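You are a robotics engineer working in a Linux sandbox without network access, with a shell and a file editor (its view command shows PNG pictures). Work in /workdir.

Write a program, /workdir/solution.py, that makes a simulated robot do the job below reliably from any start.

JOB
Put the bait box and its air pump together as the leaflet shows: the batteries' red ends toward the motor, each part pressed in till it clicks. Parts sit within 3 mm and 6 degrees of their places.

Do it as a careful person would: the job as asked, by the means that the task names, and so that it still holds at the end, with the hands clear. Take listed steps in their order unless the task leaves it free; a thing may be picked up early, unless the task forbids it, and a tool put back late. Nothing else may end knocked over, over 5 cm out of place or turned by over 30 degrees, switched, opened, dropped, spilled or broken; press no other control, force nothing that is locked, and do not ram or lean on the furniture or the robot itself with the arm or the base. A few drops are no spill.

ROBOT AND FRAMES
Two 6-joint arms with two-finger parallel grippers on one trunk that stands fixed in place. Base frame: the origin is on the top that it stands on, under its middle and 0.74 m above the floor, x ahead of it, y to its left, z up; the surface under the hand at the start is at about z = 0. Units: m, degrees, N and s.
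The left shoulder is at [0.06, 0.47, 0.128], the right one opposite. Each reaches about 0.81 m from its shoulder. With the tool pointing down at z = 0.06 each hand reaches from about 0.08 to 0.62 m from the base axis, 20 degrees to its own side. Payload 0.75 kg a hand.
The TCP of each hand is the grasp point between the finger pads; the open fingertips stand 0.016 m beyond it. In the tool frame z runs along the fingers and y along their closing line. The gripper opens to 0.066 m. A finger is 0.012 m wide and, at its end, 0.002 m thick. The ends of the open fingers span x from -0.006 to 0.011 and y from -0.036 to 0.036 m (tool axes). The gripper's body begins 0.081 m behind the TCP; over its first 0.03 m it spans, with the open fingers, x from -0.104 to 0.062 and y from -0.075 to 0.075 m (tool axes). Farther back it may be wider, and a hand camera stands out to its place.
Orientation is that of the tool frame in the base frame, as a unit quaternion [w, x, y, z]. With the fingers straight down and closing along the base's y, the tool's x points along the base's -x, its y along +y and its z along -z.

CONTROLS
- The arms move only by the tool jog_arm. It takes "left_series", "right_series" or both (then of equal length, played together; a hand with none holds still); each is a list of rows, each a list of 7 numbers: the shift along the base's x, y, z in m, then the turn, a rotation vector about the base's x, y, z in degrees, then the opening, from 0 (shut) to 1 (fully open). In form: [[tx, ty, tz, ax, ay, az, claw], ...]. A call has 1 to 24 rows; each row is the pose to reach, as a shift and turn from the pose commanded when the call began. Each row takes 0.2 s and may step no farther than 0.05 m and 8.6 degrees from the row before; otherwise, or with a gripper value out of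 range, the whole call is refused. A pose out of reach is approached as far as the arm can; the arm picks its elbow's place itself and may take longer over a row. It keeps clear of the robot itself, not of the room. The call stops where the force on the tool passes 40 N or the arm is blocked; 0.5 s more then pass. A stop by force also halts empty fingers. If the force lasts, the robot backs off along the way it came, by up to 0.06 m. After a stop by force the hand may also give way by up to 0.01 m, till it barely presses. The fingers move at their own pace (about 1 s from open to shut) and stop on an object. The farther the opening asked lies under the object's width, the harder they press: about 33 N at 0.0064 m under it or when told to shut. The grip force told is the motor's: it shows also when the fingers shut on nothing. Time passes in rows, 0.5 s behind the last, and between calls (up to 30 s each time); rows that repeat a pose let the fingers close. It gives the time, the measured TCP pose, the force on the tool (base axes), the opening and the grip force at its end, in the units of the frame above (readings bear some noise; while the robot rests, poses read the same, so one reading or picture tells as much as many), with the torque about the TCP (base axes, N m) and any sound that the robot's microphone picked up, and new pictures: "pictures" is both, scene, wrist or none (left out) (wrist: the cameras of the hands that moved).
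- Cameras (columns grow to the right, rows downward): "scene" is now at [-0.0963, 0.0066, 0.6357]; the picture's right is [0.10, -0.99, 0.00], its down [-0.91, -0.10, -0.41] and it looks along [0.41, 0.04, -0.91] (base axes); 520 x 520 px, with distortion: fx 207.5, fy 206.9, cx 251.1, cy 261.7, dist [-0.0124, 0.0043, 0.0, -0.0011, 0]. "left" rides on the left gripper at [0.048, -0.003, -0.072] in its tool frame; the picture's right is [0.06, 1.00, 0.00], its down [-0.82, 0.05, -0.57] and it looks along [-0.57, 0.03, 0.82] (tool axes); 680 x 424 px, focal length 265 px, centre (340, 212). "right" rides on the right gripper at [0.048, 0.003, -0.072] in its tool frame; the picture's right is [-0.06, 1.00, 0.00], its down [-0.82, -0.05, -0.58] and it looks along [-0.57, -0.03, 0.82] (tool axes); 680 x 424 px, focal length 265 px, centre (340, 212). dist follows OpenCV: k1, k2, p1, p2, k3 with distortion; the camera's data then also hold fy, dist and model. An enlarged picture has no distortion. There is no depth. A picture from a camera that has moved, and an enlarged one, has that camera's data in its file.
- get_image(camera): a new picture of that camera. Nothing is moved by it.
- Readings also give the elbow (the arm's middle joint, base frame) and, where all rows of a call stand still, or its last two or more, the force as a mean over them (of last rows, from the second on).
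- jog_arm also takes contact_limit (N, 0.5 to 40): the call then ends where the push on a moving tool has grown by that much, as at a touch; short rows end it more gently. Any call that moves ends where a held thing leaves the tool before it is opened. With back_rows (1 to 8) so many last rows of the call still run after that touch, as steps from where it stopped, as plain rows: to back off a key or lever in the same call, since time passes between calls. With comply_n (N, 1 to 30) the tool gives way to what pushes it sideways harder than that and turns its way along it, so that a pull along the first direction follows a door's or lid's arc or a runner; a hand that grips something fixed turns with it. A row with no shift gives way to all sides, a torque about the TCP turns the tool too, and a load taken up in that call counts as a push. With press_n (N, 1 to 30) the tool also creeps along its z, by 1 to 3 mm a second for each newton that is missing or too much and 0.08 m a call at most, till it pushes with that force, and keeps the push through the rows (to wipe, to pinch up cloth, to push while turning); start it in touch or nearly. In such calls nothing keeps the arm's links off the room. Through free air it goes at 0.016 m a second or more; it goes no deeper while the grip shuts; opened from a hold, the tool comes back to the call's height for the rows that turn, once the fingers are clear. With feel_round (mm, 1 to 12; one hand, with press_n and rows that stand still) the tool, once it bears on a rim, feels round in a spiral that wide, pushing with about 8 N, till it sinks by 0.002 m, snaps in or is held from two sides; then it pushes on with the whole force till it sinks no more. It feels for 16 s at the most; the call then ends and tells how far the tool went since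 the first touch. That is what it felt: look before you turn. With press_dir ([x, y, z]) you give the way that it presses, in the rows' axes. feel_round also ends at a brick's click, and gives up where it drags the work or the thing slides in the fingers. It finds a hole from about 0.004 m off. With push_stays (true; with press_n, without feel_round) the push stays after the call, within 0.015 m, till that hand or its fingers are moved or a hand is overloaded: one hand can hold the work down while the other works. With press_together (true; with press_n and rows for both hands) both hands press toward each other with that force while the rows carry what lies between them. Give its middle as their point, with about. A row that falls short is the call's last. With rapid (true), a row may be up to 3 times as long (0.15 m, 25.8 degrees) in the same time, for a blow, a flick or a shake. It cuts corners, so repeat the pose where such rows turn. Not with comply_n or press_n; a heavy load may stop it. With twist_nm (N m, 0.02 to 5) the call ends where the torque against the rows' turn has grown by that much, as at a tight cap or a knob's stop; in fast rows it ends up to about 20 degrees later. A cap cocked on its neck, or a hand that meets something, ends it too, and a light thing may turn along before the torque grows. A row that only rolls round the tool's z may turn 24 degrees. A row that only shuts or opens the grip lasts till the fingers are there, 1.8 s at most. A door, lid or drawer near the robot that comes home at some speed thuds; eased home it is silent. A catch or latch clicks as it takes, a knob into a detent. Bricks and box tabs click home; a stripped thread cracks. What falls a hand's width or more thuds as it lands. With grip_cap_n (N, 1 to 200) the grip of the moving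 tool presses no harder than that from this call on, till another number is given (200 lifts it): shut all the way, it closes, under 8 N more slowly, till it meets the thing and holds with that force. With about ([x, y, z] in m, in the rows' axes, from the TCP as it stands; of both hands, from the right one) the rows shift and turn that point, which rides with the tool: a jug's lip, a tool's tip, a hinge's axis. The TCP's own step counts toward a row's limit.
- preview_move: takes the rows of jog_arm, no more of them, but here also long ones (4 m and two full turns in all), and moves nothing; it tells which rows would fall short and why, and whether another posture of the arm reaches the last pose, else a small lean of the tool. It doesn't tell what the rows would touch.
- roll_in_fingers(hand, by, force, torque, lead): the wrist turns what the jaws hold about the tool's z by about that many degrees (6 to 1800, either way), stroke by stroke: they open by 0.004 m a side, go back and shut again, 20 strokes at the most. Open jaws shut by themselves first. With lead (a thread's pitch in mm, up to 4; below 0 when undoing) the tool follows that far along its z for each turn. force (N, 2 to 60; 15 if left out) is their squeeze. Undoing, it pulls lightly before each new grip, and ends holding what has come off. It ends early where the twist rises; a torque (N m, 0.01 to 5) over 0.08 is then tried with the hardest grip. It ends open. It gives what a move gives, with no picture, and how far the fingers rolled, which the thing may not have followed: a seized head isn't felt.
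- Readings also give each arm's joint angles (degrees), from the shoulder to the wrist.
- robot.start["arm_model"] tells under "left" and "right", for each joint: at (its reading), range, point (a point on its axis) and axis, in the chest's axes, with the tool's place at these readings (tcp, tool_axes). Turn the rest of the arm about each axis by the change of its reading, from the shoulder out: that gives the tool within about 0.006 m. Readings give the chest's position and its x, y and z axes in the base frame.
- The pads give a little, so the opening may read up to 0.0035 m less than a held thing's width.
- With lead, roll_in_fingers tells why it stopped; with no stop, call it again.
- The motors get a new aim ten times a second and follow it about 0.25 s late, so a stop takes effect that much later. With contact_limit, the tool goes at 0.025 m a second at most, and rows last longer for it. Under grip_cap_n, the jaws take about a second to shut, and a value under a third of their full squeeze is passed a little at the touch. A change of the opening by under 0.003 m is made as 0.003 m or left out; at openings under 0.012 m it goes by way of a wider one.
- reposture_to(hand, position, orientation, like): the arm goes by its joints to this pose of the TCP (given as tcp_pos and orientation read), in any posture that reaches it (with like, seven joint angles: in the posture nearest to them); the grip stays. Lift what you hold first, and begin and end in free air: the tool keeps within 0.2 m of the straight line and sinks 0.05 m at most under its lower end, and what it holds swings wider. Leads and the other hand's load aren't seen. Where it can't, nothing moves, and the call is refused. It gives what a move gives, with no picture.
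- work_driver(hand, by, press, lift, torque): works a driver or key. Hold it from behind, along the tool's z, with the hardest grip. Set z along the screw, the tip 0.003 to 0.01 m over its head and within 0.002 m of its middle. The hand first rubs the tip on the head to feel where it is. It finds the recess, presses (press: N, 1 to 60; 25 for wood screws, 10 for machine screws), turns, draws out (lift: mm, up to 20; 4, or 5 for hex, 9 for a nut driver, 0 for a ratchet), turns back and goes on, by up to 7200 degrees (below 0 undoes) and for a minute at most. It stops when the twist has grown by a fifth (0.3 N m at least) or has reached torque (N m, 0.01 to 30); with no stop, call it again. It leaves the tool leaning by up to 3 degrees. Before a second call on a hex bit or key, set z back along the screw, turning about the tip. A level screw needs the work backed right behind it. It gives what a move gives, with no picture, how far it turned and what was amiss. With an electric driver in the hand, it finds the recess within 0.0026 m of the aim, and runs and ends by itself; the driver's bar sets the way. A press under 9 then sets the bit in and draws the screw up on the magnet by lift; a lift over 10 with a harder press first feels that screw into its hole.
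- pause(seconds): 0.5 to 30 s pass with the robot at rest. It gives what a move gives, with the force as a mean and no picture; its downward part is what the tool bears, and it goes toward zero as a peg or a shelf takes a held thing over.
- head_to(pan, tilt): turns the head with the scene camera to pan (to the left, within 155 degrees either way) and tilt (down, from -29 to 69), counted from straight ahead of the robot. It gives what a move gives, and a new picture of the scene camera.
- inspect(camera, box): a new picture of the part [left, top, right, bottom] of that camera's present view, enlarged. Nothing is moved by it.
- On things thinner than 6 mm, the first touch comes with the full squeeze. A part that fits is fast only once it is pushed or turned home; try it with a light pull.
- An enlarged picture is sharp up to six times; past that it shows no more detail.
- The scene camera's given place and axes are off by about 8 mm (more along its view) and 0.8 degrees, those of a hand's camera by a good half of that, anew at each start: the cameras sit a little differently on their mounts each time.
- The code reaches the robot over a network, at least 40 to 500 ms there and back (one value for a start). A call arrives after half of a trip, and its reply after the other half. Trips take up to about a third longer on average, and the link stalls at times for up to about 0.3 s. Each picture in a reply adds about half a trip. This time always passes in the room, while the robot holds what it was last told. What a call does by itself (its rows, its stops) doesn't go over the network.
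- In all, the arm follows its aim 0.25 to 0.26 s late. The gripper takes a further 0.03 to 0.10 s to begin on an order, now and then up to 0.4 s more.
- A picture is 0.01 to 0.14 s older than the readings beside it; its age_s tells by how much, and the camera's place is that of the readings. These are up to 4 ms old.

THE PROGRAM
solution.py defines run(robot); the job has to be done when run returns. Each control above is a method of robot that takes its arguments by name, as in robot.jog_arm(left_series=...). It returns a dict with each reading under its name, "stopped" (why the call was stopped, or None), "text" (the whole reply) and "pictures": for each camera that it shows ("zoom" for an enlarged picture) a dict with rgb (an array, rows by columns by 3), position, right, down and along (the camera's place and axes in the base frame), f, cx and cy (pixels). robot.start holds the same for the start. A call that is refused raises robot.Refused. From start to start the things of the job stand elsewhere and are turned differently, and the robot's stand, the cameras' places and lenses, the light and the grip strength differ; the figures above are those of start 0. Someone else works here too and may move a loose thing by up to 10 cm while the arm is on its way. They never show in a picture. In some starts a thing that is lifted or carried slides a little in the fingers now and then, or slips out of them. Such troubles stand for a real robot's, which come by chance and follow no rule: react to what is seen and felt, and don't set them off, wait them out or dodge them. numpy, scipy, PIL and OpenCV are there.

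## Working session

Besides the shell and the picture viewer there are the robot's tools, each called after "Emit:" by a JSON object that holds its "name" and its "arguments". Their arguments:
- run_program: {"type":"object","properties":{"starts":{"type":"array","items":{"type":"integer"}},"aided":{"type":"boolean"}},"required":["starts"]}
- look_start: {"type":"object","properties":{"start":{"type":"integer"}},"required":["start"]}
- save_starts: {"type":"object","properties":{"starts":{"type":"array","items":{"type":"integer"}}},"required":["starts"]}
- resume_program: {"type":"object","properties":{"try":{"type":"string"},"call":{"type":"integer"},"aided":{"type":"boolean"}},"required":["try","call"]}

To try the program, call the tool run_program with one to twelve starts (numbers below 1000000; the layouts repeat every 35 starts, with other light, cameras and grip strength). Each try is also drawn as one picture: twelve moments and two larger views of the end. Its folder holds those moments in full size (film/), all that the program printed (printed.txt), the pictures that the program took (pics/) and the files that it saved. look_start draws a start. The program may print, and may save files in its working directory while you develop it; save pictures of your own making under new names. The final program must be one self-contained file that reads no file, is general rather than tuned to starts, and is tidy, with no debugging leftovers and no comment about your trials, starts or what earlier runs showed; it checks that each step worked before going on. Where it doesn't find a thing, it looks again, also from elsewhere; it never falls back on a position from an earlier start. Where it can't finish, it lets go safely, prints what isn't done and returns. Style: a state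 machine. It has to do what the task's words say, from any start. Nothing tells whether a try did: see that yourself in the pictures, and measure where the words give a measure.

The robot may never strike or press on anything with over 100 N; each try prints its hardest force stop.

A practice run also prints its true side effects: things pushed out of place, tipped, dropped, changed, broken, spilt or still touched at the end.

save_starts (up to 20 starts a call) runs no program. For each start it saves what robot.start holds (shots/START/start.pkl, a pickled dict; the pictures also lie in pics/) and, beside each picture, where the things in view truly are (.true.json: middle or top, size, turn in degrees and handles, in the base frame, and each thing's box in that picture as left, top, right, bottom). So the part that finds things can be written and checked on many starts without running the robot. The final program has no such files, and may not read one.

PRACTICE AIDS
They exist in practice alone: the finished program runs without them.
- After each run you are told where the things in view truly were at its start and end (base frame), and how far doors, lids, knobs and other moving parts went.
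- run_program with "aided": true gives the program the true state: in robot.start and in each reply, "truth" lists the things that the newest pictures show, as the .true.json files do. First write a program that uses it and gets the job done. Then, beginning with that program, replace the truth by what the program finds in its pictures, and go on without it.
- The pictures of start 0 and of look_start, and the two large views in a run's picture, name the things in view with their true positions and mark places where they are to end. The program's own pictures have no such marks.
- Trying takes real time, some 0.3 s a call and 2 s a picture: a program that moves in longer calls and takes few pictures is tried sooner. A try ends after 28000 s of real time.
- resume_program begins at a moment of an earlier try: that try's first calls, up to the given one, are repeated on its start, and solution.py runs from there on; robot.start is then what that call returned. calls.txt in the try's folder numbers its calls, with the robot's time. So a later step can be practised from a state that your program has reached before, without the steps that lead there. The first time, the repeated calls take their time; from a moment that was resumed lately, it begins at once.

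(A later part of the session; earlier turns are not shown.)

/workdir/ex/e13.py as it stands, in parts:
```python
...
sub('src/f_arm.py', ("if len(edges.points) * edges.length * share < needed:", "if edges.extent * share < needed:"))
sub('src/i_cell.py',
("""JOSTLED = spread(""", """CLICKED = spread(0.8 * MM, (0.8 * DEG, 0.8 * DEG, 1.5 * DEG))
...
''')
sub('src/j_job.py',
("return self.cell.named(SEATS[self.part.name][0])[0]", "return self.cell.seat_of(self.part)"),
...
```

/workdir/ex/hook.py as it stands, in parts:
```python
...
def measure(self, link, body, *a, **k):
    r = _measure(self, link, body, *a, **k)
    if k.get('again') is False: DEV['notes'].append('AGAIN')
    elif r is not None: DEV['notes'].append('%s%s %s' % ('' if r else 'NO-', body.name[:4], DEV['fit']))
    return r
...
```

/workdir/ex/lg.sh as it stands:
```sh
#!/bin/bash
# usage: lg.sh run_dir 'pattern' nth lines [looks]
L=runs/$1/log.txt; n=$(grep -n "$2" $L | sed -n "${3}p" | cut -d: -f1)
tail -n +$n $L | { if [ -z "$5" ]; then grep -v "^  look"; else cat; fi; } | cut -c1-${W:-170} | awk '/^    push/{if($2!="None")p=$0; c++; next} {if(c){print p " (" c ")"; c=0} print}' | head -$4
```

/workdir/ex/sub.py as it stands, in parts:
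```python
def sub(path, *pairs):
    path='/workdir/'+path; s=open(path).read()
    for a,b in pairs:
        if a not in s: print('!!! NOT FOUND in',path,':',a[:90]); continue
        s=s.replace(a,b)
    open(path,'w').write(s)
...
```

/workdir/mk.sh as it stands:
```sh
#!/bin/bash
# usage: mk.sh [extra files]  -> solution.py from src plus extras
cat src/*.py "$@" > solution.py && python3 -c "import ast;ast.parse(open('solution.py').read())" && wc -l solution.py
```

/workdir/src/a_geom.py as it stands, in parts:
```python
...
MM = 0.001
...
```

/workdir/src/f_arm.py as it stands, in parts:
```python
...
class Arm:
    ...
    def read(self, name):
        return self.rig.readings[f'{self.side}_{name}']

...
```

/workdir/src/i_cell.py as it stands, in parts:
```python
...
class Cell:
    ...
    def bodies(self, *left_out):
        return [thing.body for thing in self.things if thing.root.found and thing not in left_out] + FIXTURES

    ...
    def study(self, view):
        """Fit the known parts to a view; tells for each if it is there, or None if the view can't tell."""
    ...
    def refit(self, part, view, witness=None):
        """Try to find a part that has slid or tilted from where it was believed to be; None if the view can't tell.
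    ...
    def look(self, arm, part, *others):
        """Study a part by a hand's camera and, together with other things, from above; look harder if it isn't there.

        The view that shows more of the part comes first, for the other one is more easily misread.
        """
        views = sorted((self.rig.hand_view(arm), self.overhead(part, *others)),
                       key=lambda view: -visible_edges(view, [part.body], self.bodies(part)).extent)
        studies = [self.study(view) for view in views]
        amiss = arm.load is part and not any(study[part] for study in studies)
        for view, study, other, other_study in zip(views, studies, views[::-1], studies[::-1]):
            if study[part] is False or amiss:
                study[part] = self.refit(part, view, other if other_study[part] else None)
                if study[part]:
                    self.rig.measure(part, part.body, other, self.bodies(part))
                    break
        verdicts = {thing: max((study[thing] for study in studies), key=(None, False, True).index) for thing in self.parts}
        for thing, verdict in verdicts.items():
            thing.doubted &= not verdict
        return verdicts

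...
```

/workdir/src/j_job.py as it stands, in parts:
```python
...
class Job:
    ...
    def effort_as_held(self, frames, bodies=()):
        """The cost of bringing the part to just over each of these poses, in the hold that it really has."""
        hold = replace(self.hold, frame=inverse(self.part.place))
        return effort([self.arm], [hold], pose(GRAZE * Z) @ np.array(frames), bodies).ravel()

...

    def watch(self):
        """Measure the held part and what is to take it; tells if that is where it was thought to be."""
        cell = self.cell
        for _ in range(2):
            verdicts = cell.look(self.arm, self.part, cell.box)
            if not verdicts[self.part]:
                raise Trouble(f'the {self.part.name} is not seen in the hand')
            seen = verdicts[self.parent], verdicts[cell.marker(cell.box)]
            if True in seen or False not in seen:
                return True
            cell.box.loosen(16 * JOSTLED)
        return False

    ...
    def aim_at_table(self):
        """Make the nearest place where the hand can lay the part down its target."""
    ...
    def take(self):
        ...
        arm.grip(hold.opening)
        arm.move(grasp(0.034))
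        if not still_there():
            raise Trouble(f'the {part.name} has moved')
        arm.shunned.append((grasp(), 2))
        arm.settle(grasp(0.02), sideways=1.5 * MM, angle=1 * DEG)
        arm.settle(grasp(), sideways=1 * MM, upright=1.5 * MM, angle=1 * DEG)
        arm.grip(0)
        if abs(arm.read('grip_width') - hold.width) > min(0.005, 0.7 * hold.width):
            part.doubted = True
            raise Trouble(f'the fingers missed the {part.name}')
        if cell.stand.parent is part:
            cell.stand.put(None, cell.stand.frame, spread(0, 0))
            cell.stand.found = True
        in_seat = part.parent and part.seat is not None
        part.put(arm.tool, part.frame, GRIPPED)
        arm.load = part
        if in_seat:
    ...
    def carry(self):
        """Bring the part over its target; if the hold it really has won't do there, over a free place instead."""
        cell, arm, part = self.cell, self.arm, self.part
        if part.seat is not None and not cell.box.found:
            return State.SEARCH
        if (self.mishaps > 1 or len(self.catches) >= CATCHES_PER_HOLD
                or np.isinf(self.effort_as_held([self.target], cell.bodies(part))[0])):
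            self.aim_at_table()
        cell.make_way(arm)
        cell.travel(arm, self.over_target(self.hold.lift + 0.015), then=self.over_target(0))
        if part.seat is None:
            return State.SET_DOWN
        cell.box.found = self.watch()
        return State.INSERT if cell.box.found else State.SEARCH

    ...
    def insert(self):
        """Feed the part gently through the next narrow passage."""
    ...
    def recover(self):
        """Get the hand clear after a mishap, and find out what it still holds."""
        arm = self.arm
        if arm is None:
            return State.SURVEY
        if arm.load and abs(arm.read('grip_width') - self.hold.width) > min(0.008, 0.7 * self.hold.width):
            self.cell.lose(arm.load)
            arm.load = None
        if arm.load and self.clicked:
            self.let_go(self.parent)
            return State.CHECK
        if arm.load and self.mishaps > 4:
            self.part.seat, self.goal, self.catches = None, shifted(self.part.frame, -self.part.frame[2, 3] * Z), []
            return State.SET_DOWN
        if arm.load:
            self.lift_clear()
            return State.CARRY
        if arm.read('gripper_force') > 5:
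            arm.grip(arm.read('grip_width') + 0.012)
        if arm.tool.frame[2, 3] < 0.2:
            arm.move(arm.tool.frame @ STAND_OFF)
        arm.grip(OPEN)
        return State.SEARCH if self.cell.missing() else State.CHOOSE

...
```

```bash
cd /workdir && cat ex/tile.py && python3 ex/tile.py v/t1.jpg 3 520 runs/023_start71/o137.jpg runs/023_start71/o138.jpg runs/023_start71/o140.jpg runs/023_start71/o139.jpg runs/023_start71/o130.jpg runs/023_start71/o129.jpg && echo ok
```

```text
import sys, cv2, numpy as np
# usage: tile.py out cols width files...
out, cols, w = sys.argv[1], int(sys.argv[2]), int(sys.argv[3])
ims=[]
for f in sys.argv[4:]:
    im=cv2.imread(f); 
    if im is None: continue
    h=int(w*424/680); s=min(w/im.shape[1],h/im.shape[0]) if im.shape[0]==im.shape[1] and False else w/im.shape[1]
    im=cv2.resize(im,None,fx=s,fy=s,interpolation=cv2.INTER_AREA)
    cv2.putText(im,f.split('/')[-1][:-4],(4,14),0,.5,(255,255,255),1); ims.append(im)
rows=[]
for k in range(0,len(ims),cols):
    r=ims[k:k+cols]; H=max(i.shape[0] for i in r)
    r=[cv2.copyMakeBorder(i,0,H-i.shape[0],0,w-i.shape[1],0) for i in r]+[np.zeros((H,w,3),np.uint8)]*(cols-len(r))
    rows.append(np.hstack(r))
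cv2.imwrite(out,np.vstack(rows))
ok
```

View /workdir/v/t1.jpg

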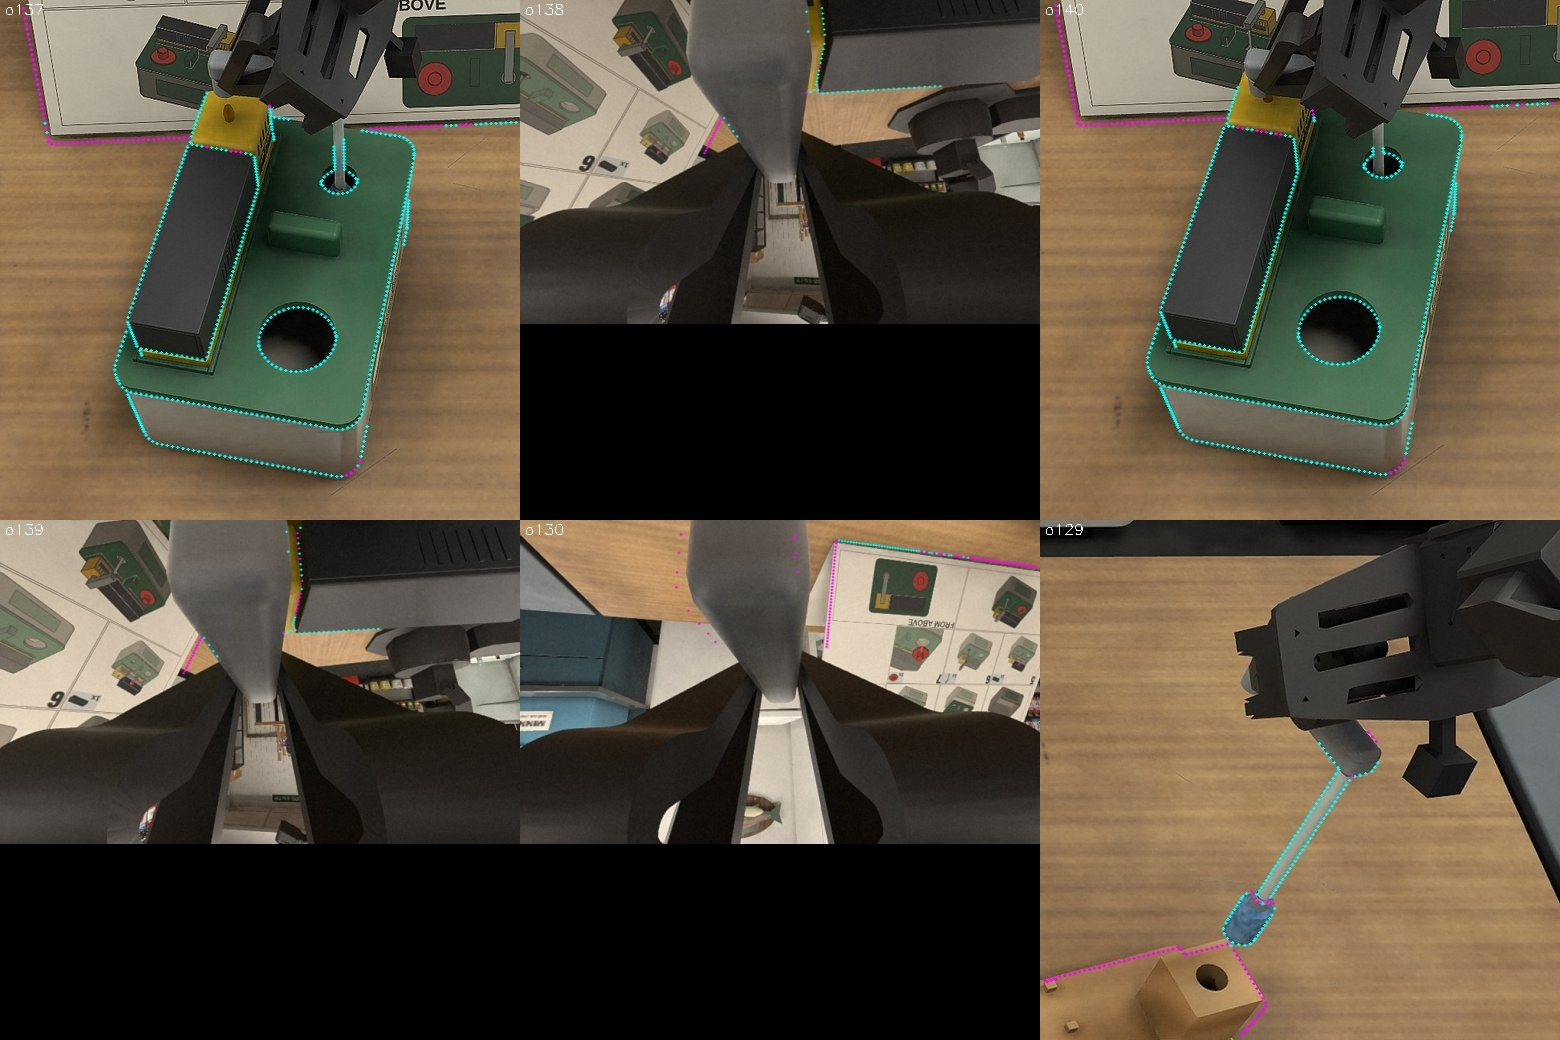

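```bash
cd /workdir && W=200 ex/lg.sh 023_start77 'TAKE plug' 1 45 1; for s in 70 71 72 73 74 75 76 77 78 79 80 81; do echo $s $(tail -1 runs/023_start$s/log.txt | cut -c1-400); done
```

```text
== TAKE plug right call 555 t 603 
  hold 48 from [499 -31   0]/[0 1 0] to [266  48  84]/[ 0  0 34] seat
  look 144 right: plug 0.90/173 d0.6,0.2 x0
  look 145 scene: lid 1.00/90 d0.0,0.0 x0; pump 1.00/100 d0.3,0.0 x0; cove 0.99/316 d0.2,0.0 x0; plug 0.87/132 d1.2,0.0 x0; pipe 0.96/239 d1.3,0.2 x0
  look 146 right: plug 0.89/175 d0.6,0.1 x1
  look 147 scene: lid 1.00/90 d0.1,0.0 x0; pump 0.98/98 d0.3,0.0 x0; cove 0.98/314 d0.3,0.0 x0; plug 0.85/88 d1.9,0.0 x0; pipe 0.95/237 d1.3,0.1 x0
  settle 1 [-6.6 -2.5 10.4  0.1  0.3  0.6] -> [-0.6  0.   1.3  0.2 -0.1 -0.2]
  settle 3 [-9.1 -5.  18.7  0.2 -0.1 -0.2] -> [-0.2 -0.9 -0.4 -0.3  0.4 -0.3]
  TROUBLE the fingers missed the plug
== RECOVER plug right call 568 t 618 
== CHOOSE plug right call 571 t 622 
  look 148 scene: lid 1.00/90 d0.0,0.0 x0; pump 1.00/100 d0.3,0.0 x0; cove 0.99/318 d0.2,0.0 x0; NO-plug 0.00/0 d0.0,0.0 x0; pipe 0.96/237 d1.5,0.1 x0
== SEARCH plug right call 572 t 622 
  locate plug [517  -5   0]/[0 0 0] 0.3s
  look 149 right: plug 0.89/195 d0.3,0.2 x0
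  TRUTH bait box [290   0  43] y-86 t0; bait box lid [290   0  97] y-86 t0; air pump [327   3 120] y-86 t0; battery [328  -3 115] y-87 t1; battery [324  52 116] y-87 t68; battery cover [326  25 119] y
== CHOOSE plug right call 573 t 622 
== TAKE plug right call 573 t 622 
  hold 58 from [517  -5   0]/[0 0 0] to [266  48  84]/[0 0 4] seat
  look 150 right: plug 0.95/190 d1.1,0.2 x1
  look 151 scene: lid 1.00/149 d0.7,0.0 x0; pump 0.98/104 d0.5,0.0 x0; cove 0.99/378 d2.3,0.1 x0; plug 0.87/152 d1.6,0.1 x0; pipe 0.94/212 d1.1,0.1 x0
  look 152 right: plug 0.90/179 d0.5,0.0 x0
  look 153 scene: lid 1.00/149 d0.6,0.0 x0; pump 0.98/102 d0.7,0.0 x0; cove 0.99/381 d1.4,0.1 x0; plug 0.86/120 d1.4,0.0 x0; pipe 0.97/215 d1.2,0.0 x0
  settle 5 [-5.2 -8.2 11.9 -0.2  0.2  0.2] -> [ 0.1 -1.2 -0.6 -0.  -0.2 -0. ]
  settle 5 [-4.9 -9.8 16.8 -0.  -0.2 -0. ] -> [ 0.4  0.9  0.5 -0.1 -0.3  0.1]
  look 154 right: plug 0.99/139 d0.6,0.2 x0
  look 155 scene: lid 1.00/109 d0.4,0.0 x0; pump 0.96/93 d0.1,0.0 x0; cove 0.99/336 d1.5,0.0 x0; plug 0.94/87 d1.6,0.4 x5; pipe 0.85/148 d0.7,0.0 x0
== CARRY plug right call 595 t 643 
  look 156 right: lid 0.88/108 d0.8,0.1 x0; cove 1.00/137 d0.7,0.0 x1; plug 1.00/143 d0.3,0.2 x0
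  look 157 scene: box 0.79/156 d1.4,0.0 x0; lid 0.99/596 d0.5,0.0 x0; cove 1.00/44 d0.1,0.0 x0; pipe 0.85/119 d0.3,0.0 x0
  misfit [ 0.2  1.9 68.9] [-0.2 -1.2  0. ] in hand [ 0.1  0.5 -0.1 -0.1 -0.1  0. ] w 0.0204
== INSERT plug right call 599 t 649 
  settle 3 [-0.1  1.9 48.9 -0.2 -1.2  0.2] -> [-0.1  0.6 -1.1 -0.2  0.2 -0. ]
  look 158 right: lid 0.90/151 d0.4,0.0 x0; cove 1.00/88 d0.7,0.2 x1; plug 1.00/141 d0.1,0.2 x0
  look 159 scene: box 0.79/156 d1.4,0.0 x0; lid 0.99/453 d0.4,0.0 x0; cove 0.83/46 d0.6,0.0 x0
  misfit [-0.4  0.6 18.7] [-0.2  0.  -0. ] in hand [ 0.2  0.5 -0.1 -0.1 -0.   0. ] w 0.0204
  settle 3 [-0.5  0.6  6.7 -0.2  0.  -0.1] -> [-0.3 -0.1 -0.4 -0.1  0.1 -0.2]
    push 1.6 [ 0.5  0.8 -1.1  0.1  0.  -0.2] [0.5, 1.3, 8.7] 0.0204 (7)
  look 160 right: lid 0.98/101 d1.8,0.3 x2; cove 1.00/37 d0.2,0.0 x0; plug 0.97/118 d0.3,0.6 x0
  look 161 scene: box 0.83/161 d1.6,0.1 x3; lid 0.98/389 d0.6,0.0 x0; cove 1.00/54 d0.4,0.0 x0
  misfit [ 0.2 -0.6  1.8] [ 0.9 -0.4 -0. ] in hand [ 0.3  0.6 -0.1 -0.6  0.4  0. ] w 0.0204
== INSERT plug right call 616 t 664 
== PUSH plug right call 616 t 664 
    push 16.2 [ 0.3 -0.3  1.6 -0.3 -0.2  0.3] [1.8, 6.3, 16.1] 0.0204 (10)
  call 627 t674 {} stopped: None {'heard': 'snap'} F [3.4, 11.3, 18.1] w 0.0204
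70 | lid(l4) | pump(r25) set_down | pump(l17) | battery(r1) | battery(l2) | cover(l1) catch19 | pipe(r6) | plug(r44) finish calls 507
71 | lid(l0) | pump(l21) press | battery(r0) set_down | battery(l2) | battery(r17) set_down refit+ | battery(l4) refit- | cover(l0) catch18 | pipe(r11) refit-x2 !the pipe is not seen in the hand! recover refit+ refit-x2 !the pipe is not seen in the hand! recover !there is no place to lay the pipe down! recover !there is no place to lay the pipe down! recover !there is no place to lay the pipe down! r
72 | lid(l0) | pump(r18) !the right arm stopped in row 5 (right hand): the held thing left the t! recover search refit-x14 | pump(r1) press | battery(r7) !the right arm would fall short! recover | battery(l3) | battery(r2) set_down refit+ | battery(r3) | cover(l2) catch18 | pipe(r1) | plug(l40) finish calls 593
73 | box(l14) set_down | lid(l1) | pump(r18) press | battery(r3) | battery(r8) set_down | battery(l0) | cover(l1) catch21 catch17 | pipe(r5) | plug(l50) finish calls 581
74 | box(l1) set_down | lid(l1) catch7 | pump(r25) set_down | pump(r18) press | battery(r3)x2 refit- catch10 | cover(l1) refit-x2 search refit-x4 | cover(l0) | pipe(r1) | plug(l15) finish calls 610
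75 | lid(l2) | pump(r17) | battery(r1) | battery(r26) set_down refit+ | battery(r0) | cover(l4) set_down | cover(r1) | pipe(r0) catch8 | plug(l22) finish calls 581
76 | lid(l2) | pump(r22) set_down | pump(r2) !the right arm stopped in row 5 (right hand): the held thing left the t! recover search refit-x2 | pump(r2) press | battery(l5) | battery(r2) | cover(l5) refit-x2 search | cover(l2) | pipe(r7) catch76 | plug(l40) finish calls 583
77 | lid(l2) | pump(r21) set_down | pump(r2) press | battery(l9) | battery(l18) set_down refit+ | battery(l5) | cover(l5) catch20 | pipe(r3) | plug(r48) !the fingers missed the plug! recover search | plug(r58) finish calls 635
78 | lid(l9) | pump(r25) set_down | pump(l23) press | battery(r3) refit- | battery(r5) | cover(l4) | pipe(r3) | plug(l35) finish calls 566
79 | lid(l1) | pump(r24) set_down | pump(r18) | battery(r0)x2 | cover(l2) catch20 catch13 | pipe(r4) | plug(l20) catch6 finish calls 542
80 | lid(l0) | pump(r19) set_down | pump(r1) press | battery(r1) | battery(r7) | cover(l4) | pipe(r6) | plug(l50) refit-x2 !the plug has moved! recover search | plug(l40) finish calls 546
81 | lid(l1) | pump(r18) set_down | pump(l3) | battery(l0) | battery(r0) set_down | battery(l1) refit- | cover(l0) catch18 catch35 | pipe(r11) refit-x2 | plug(l20) finish calls 540
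```

```bash
cd /workdir && for s in 70 71 72 73 77 79 81 75 78 80; do echo "-- $s"; awk '/^== TAKE cover/{p=1} /^== TAKE pipe/{p=0} p' runs/023_start$s/log.txt | grep -E "misfit|dodge|checked|hold " | cut -c1-110 | tail -n +4; done
```

```text
-- 70
  misfit [ 0.7 -2.  30.4] [-1.1 -0.1 -0. ] in hand [ 0.   0.   0.3  1.1  0.5 -0.2] w 0.0389
  misfit [-0.2  0.1 30.1] [-0.1 -0.  -0.1] in hand [ 0.1  0.   0.4  1.2  0.5 -0.3] w 0.0389
  misfit [ 0.   0.7 19.1] [ 0.5 -0.1  0.3] in hand [ 0.3  0.   0.4  1.   0.5 -0.3] w 0.0389
== INSERT cover left call 332 t 455 dodge [-0.17 -0.52 -0.09]
  misfit [ 0.5 -0.4 28.1] [-0.2 -0.1 -0.3] in hand [ 0.   0.   0.4  1.3  0.4 -0.3] w 0.0389
  misfit [-0.9 -0.8 12.6] [0.1 0.1 0. ] in hand [ 0.2  0.   0.4  1.1  0.4 -0.3] w 0.0389
== INSERT cover left call 351 t 473 dodge [-0.17 -0.52 -0.09]
  checked True True [-0.1  0.5 -0.4] [-0.3  0.  -0.7]
-- 71
  misfit [-0.4 -0.2 26. ] [-0.  -0.1  0.1] in hand [-0.8  0.   0.6 -0.2  0.1 -0.1] w 0.0387
  misfit [-0.4 -0.2 26. ] [ 0.  -0.2  0.1] in hand [-0.8  0.   0.7 -0.3  0.1 -0.1] w 0.0387
  misfit [-0.3 -0.2 17.6] [-0.1  0.1 -0.1] in hand [-0.9  0.1  0.7 -0.2  0.1 -0.1] w 0.0387
== INSERT cover left call 415 t 471 dodge [ 0.43  0.42 -0.06]
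  misfit [ 0.3  0.7 28.5] [ 0.1  0.  -0.1] in hand [-0.8  0.   0.7 -0.3  0.1 -0.1] w 0.0387
  misfit [ 1.9  1.4 14.3] [-0.1  4.2 -0.1] in hand [-1.7 -0.1  0.7 -0.1 -4.1 -0.1] w 0.0387
== INSERT cover left call 430 t 482 dodge [ 0.43  0.42 -0.06]
  checked True True [ 0.2 -0.1 -0.1] [ 0.3 -0.8 -0.6]
-- 72
  misfit [ 0.2  0.7 25.1] [ 0.5 -0.2 -0.3] in hand [ 0.4 -0.1  6.  -0.1  0.  -0.1] w 0.0389
  misfit [ 0.3 -0.3 25.9] [-0.2 -0.  -0.1] in hand [ 0.4 -0.1  5.8  0.   0.  -0.1] w 0.0389
  misfit [ 0.2  0.8 18.4] [ 0.1  0.2 -0.1] in hand [ 0.3 -0.1  5.8  0.  -0.1 -0.1] w 0.0389
== INSERT cover left call 417 t 482 dodge [-0.17 -0.52 -0.09]
  misfit [-0.3 -1.  28.4] [-0.2 -0.1 -0.2] in hand [ 0.6 -0.1  5.7  0.2  0.  -0.1] w 0.0389
  misfit [ 0.6 -0.2 14. ] [ 0.5 -0.  -0. ] in hand [ 0.5 -0.1  5.4  0.2 -0.2 -0.1] w 0.0389
== INSERT cover left call 437 t 497 dodge [-0.17 -0.52 -0.09]
  checked True True [ 0.5 -0.4 -0.9] [ 0.1 -0.5  0.2]
-- 73
  misfit [-0.8 -0.7 25.7] [-0.1  0.1  0.1] in hand [ 1.3  0.1 -1.4 -0.3 -0.1 -0.1] w 0.0388
  misfit [-0.2 -0.8 25. ] [-0.1 -0.1  0.2] in hand [ 1.3  0.1 -1.4 -0.3 -0.1 -0.1] w 0.0388
  misfit [-1.   1.  21.4] [-0.   0.1 -0.1] in hand [ 1.5  0.2 -1.3 -0.2  0.  -0.1] w 0.0388
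== INSERT cover left call 391 t 441 dodge [ 0.27 -0.19 -0.04]
  misfit [-0.4 -0.6 29.7] [ 0.2  0.1 -0.2] in hand [ 1.4  0.2 -1.4 -0.2  0.1 -0. ] w 0.0388
  misfit [ 1.  -0.2 17. ] [-0.   1.8  0.1] in hand [ 1.3  0.1 -1.5 -0.1 -1.6 -0.1] w 0.0388
== INSERT cover left call 416 t 463 dodge [-0.31 -0.54 -0.1 ]
  misfit [-0.3 -0.4 26.8] [ 0.3 -0.   0. ] in hand [ 1.1  0.1 -1.6 -0.1 -1.7 -0.1] w 0.0388
  misfit [ 0.6  0.4 15.9] [ 0.3  2.9 -0.1] in hand [ 0.2  0.2 -1.9 -0.1 -4.5 -0.2] w 0.0388
== INSERT cover left call 435 t 478 dodge [-0.31 -0.54 -0.1 ]
  checked True True [ 0.2 -0.2 -0.7] [-0.1  0.8 -0.4]
-- 77
  misfit [-0.8 -0.2 24.5] [ 0.3 -0.   0. ] in hand [ 0.4  0.  -0.6  0.   0.  -0. ] w 0.0388
  misfit [-0.9 -0.3 24.4] [ 0.4 -0.   0. ] in hand [ 0.5  0.  -0.7 -0.1  0.1 -0. ] w 0.0388
  misfit [ 0.3  1.9 19.9] [ 0.2 -0.3  0.1] in hand [ 0.4 -0.  -0.9 -0.1 -0.1  0. ] w 0.0388
== INSERT cover left call 440 t 498 dodge [-0.08 -0.27  0.02]
  misfit [ 0.5  0.  25.3] [ 0.1 -0.3 -0. ] in hand [ 0.1 -0.  -1.  -0.  -0.2  0. ] w 0.0388
  misfit [-0.7 -0.7 11.7] [-0.1 -0.1  0. ] in hand [ 0.4 -0.  -0.9 -0.1 -0.   0.1] w 0.0388
== INSERT cover left call 454 t 508 dodge [-0.08 -0.27  0.02]
  checked True True [ 0.1  0.1 -0.2] [ 0.  -0.  -0.4]
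-- 79
  misfit [ 1.2 -1.6 24. ] [-0.1 -0.4 -0.1] in hand [ 0.7 -0.   4.   0.   0.2 -0.1] w 0.0388
  misfit [ 0.5  0.1 23.9] [ 0.1 -0.2 -0. ] in hand [ 0.7 -0.   4.1 -0.   0.1 -0.1] w 0.0388
  misfit [ 0.5 -0.5 19.8] [-0.3 -0.1  0. ] in hand [ 0.5  0.   4.   0.  -0.1 -0. ] w 0.0388
== INSERT cover left call 338 t 362 dodge [-0.49  0.33 -0.11]
  misfit [-1.  -0.4 26.5] [-0.  -0.1 -0. ] in hand [ 0.6  0.   3.9  0.1 -0.1  0. ] w 0.0388
  misfit [ 1.6  0.9 13. ] [-0.6  5.6 -0.2] in hand [-0.2 -0.1  4.3  0.4 -5.6 -0.1] w 0.0388
== INSERT cover left call 356 t 378 dodge [-0.51  0.03 -0.05]
  misfit [-0.4  0.3 30.5] [ 0.2 -0.   0.3] in hand [-0.3 -0.1  4.5  0.3 -5.6 -0.2] w 0.0388
  misfit [ 0.1 -0.9 12. ] [-0.2  0.1 -0. ] in hand [-0.4 -0.1  4.3  0.3 -5.9 -0.1] w 0.0388
== INSERT cover left call 370 t 389 dodge [-0.51  0.03 -0.05]
  checked True True [ 0.   0.  -0.1] [-0.3 -0.1 -0.2]
-- 81
  misfit [ 1.6 -1.7 22.7] [-0.  -0.2 -0. ] in hand [ 0.2 -0.2 -1.  -0.2 -0.3  0. ] w 0.0389
  misfit [-0.9 -0.2 24.3] [-0.   0.  -0.1] in hand [ 0.2 -0.1 -1.1 -0.1 -0.2  0. ] w 0.0389
  misfit [ 1.7 -0.9 17.9] [-0.6  0.9  0.3] in hand [-0.5 -0.1 -1.2  0.4 -1.4  0.1] w 0.0389
== INSERT cover left call 348 t 409 dodge [-0.17  0.07 -0.12]
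  misfit [ 0.   0.3 37.1] [-0.1 -0.2  0.3] in hand [-0.2 -0.1 -1.4  0.5 -1.3 -0. ] w 0.0389
  misfit [-0.4 -1.1 34.8] [-0.2 -0.1 -0. ] in hand [-0.2 -0.  -1.4  0.6 -1.4 -0. ] w 0.0389
== INSERT cover left call 359 t 418 dodge [-0.06  0.63 -0.01]
  misfit [-0.9 -0.2 43.2] [ 0.  -0.1 -0.1] in hand [-0.1 -0.  -1.5  0.6 -1.2  0. ] w 0.0389
  misfit [ 0.8  0.5 26.6] [ 0.2 -0.  -0.1] in hand [-0.2 -0.1 -1.2  0.4 -1.3 -0. ] w 0.0389
== INSERT cover left call 374 t 429 dodge [-0.06  0.63 -0.01]
  misfit [ 0.8  0.5 26.6] [ 0.3 -0.  -0.1] in hand [-0.2 -0.1 -1.2  0.4 -1.3 -0. ] w 0.0389
  misfit [ 0.7 -0.  11.6] [0.  0.1 0.3] in hand [-0.1 -0.1 -1.2  0.2 -1.4 -0. ] w 0.0389
== INSERT cover left call 386 t 438 dodge [-0.06  0.63 -0.01]
  checked True True [-0.  -0.1 -0.5] [-0.3  0.4 -0.2]
-- 75
  misfit [ 0.2 -0.3 45.9] [ 0.1 -0.   0. ] in hand [ 0.7 -0.1  0.6 -0.1 -0.2  0.1] w 0.0389
  misfit [ 1.1  0.8 27.6] [ 0.2 -0.1  0.1] in hand [ 0.5 -0.1  0.6 -0.1 -0.3  0.1] w 0.0389
  misfit [-0.8 -0.2 27.8] [-0.   0.  -0.1] in hand [ 0.6 -0.1  0.6 -0.1 -0.3  0.1] w 0.0389
  misfit [ 0.  -0.8 12.6] [-0.2  0.  -0.1] in hand [ 0.7  0.   0.5 -0.1 -0.2  0.2] w 0.0389
  checked True True [ 0.  -0.  -0.4] [-0.2  0.1  0. ]
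-- 78
  misfit [-0.3  0.  25.2] [0.  0.2 0.1] in hand [ 1.8 -0.   1.6 -0.2 -0.1 -0. ] w 0.0387
  misfit [-0.3 -0.  25.1] [0.  0.2 0.1] in hand [ 1.9 -0.   1.6 -0.2 -0.1 -0. ] w 0.0387
  misfit [-0.6  1.4 13.6] [-0.3  0.2  0. ] in hand [ 1.9 -0.   1.6  0.1 -0.1 -0. ] w 0.0387
  checked True True [-0.2  0.2 -0.1] [ 0.1 -0.2  0.1]
-- 80
  misfit [ 0.6 -0.1 26.4] [-0.2 -0.2  0.1] in hand [ 1.   0.1  1.3 -0.4  0.4  0.1] w 0.0389
  misfit [ 0.7 -0.1 26.4] [-0.2 -0.2  0.1] in hand [ 0.9  0.1  1.3 -0.3  0.3  0.1] w 0.0389
  misfit [-0.3 -0.6 11.8] [-0.5  0.5 -0.2] in hand [ 0.9  0.1  1.3 -0.3  0.3  0. ] w 0.0389
  checked True True [ 0.2  0.2 -0.1] [ 0.  -0.5 -0.3]
```

```bash
cd /workdir && cat ex/sub.py && python3 - <<'E'
import sys; sys.path.insert(0,'ex')
from sub import *
sub('src/i_cell.py',
("""            if study[part] is False or amiss:
                study[part] = self.refit(part, view, other if other_study[part] else None)
                if study[part]:
                    self.rig.measure(part, part.body, other, self.bodies(part))
                    break
""","""            if study[part] is False or amiss:
                found = self.refit(part, view, other if other_study[part] else None)
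                if found is not False:
                    study[part] = found
                if found:
                    self.rig.measure(part, part.body, other, self.bodies(part))
                    break
"""))
sub('src/j_job.py',
("""    def watch(self):
        \"\"\"Measure the held part and what is to take it; tells if that is where it was thought to be.\"\"\"
        cell = self.cell
        for _ in range(2):
            verdicts = cell.look(self.arm, self.part, cell.box)
            if not verdicts[self.part]:
""","""    def gripping(self, margin):
        return abs(self.arm.read('grip_width') - self.hold.width) < min(margin, 0.7 * self.hold.width)

    def watch(self):
        \"\"\"Measure the held part and what is to take it; tells if that is where it was thought to be.

        Where the hand hides the part from both cameras, the width of the grip has to vouch for it.
        \"\"\"
        cell = self.cell
        for _ in range(2):
            verdicts = cell.look(self.arm, self.part, cell.box)
            if not verdicts[self.part] and (self.part.doubted or not self.gripping(3 * MM)):
"""),
("""        if abs(arm.read('grip_width') - hold.width) > min(0.005, 0.7 * hold.width):
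""","""        if not self.gripping(5 * MM):
"""),
("""        if arm.load and abs(arm.read('grip_width') - self.hold.width) > min(0.008, 0.7 * self.hold.width):
""","""        if arm.load and not self.gripping(8 * MM):
"""),
("""                or np.isinf(self.effort_as_held([self.target], cell.bodies(part))[0])):
            self.aim_at_table()
""","""                or np.isinf(self.effort_as_held([self.target], cell.bodies(part))[0])):
            with suppress(Trouble):
                self.aim_at_table()
"""))
E
./mk.sh ex/hook.py
```

```text
def sub(path, *pairs):
    path='/workdir/'+path; s=open(path).read()
    for a,b in pairs:
        if a not in s: print('!!! NOT FOUND in',path,':',a[:90]); continue
        s=s.replace(a,b)
    open(path,'w').write(s)
def cut(path, first, last, new):
    path='/workdir/'+path; s=open(path).read(); a=s.index(first); b=s.index(last,a) if last else len(s)
    open(path,'w').write(s[:a]+new+s[b:])
2201 solution.py
```

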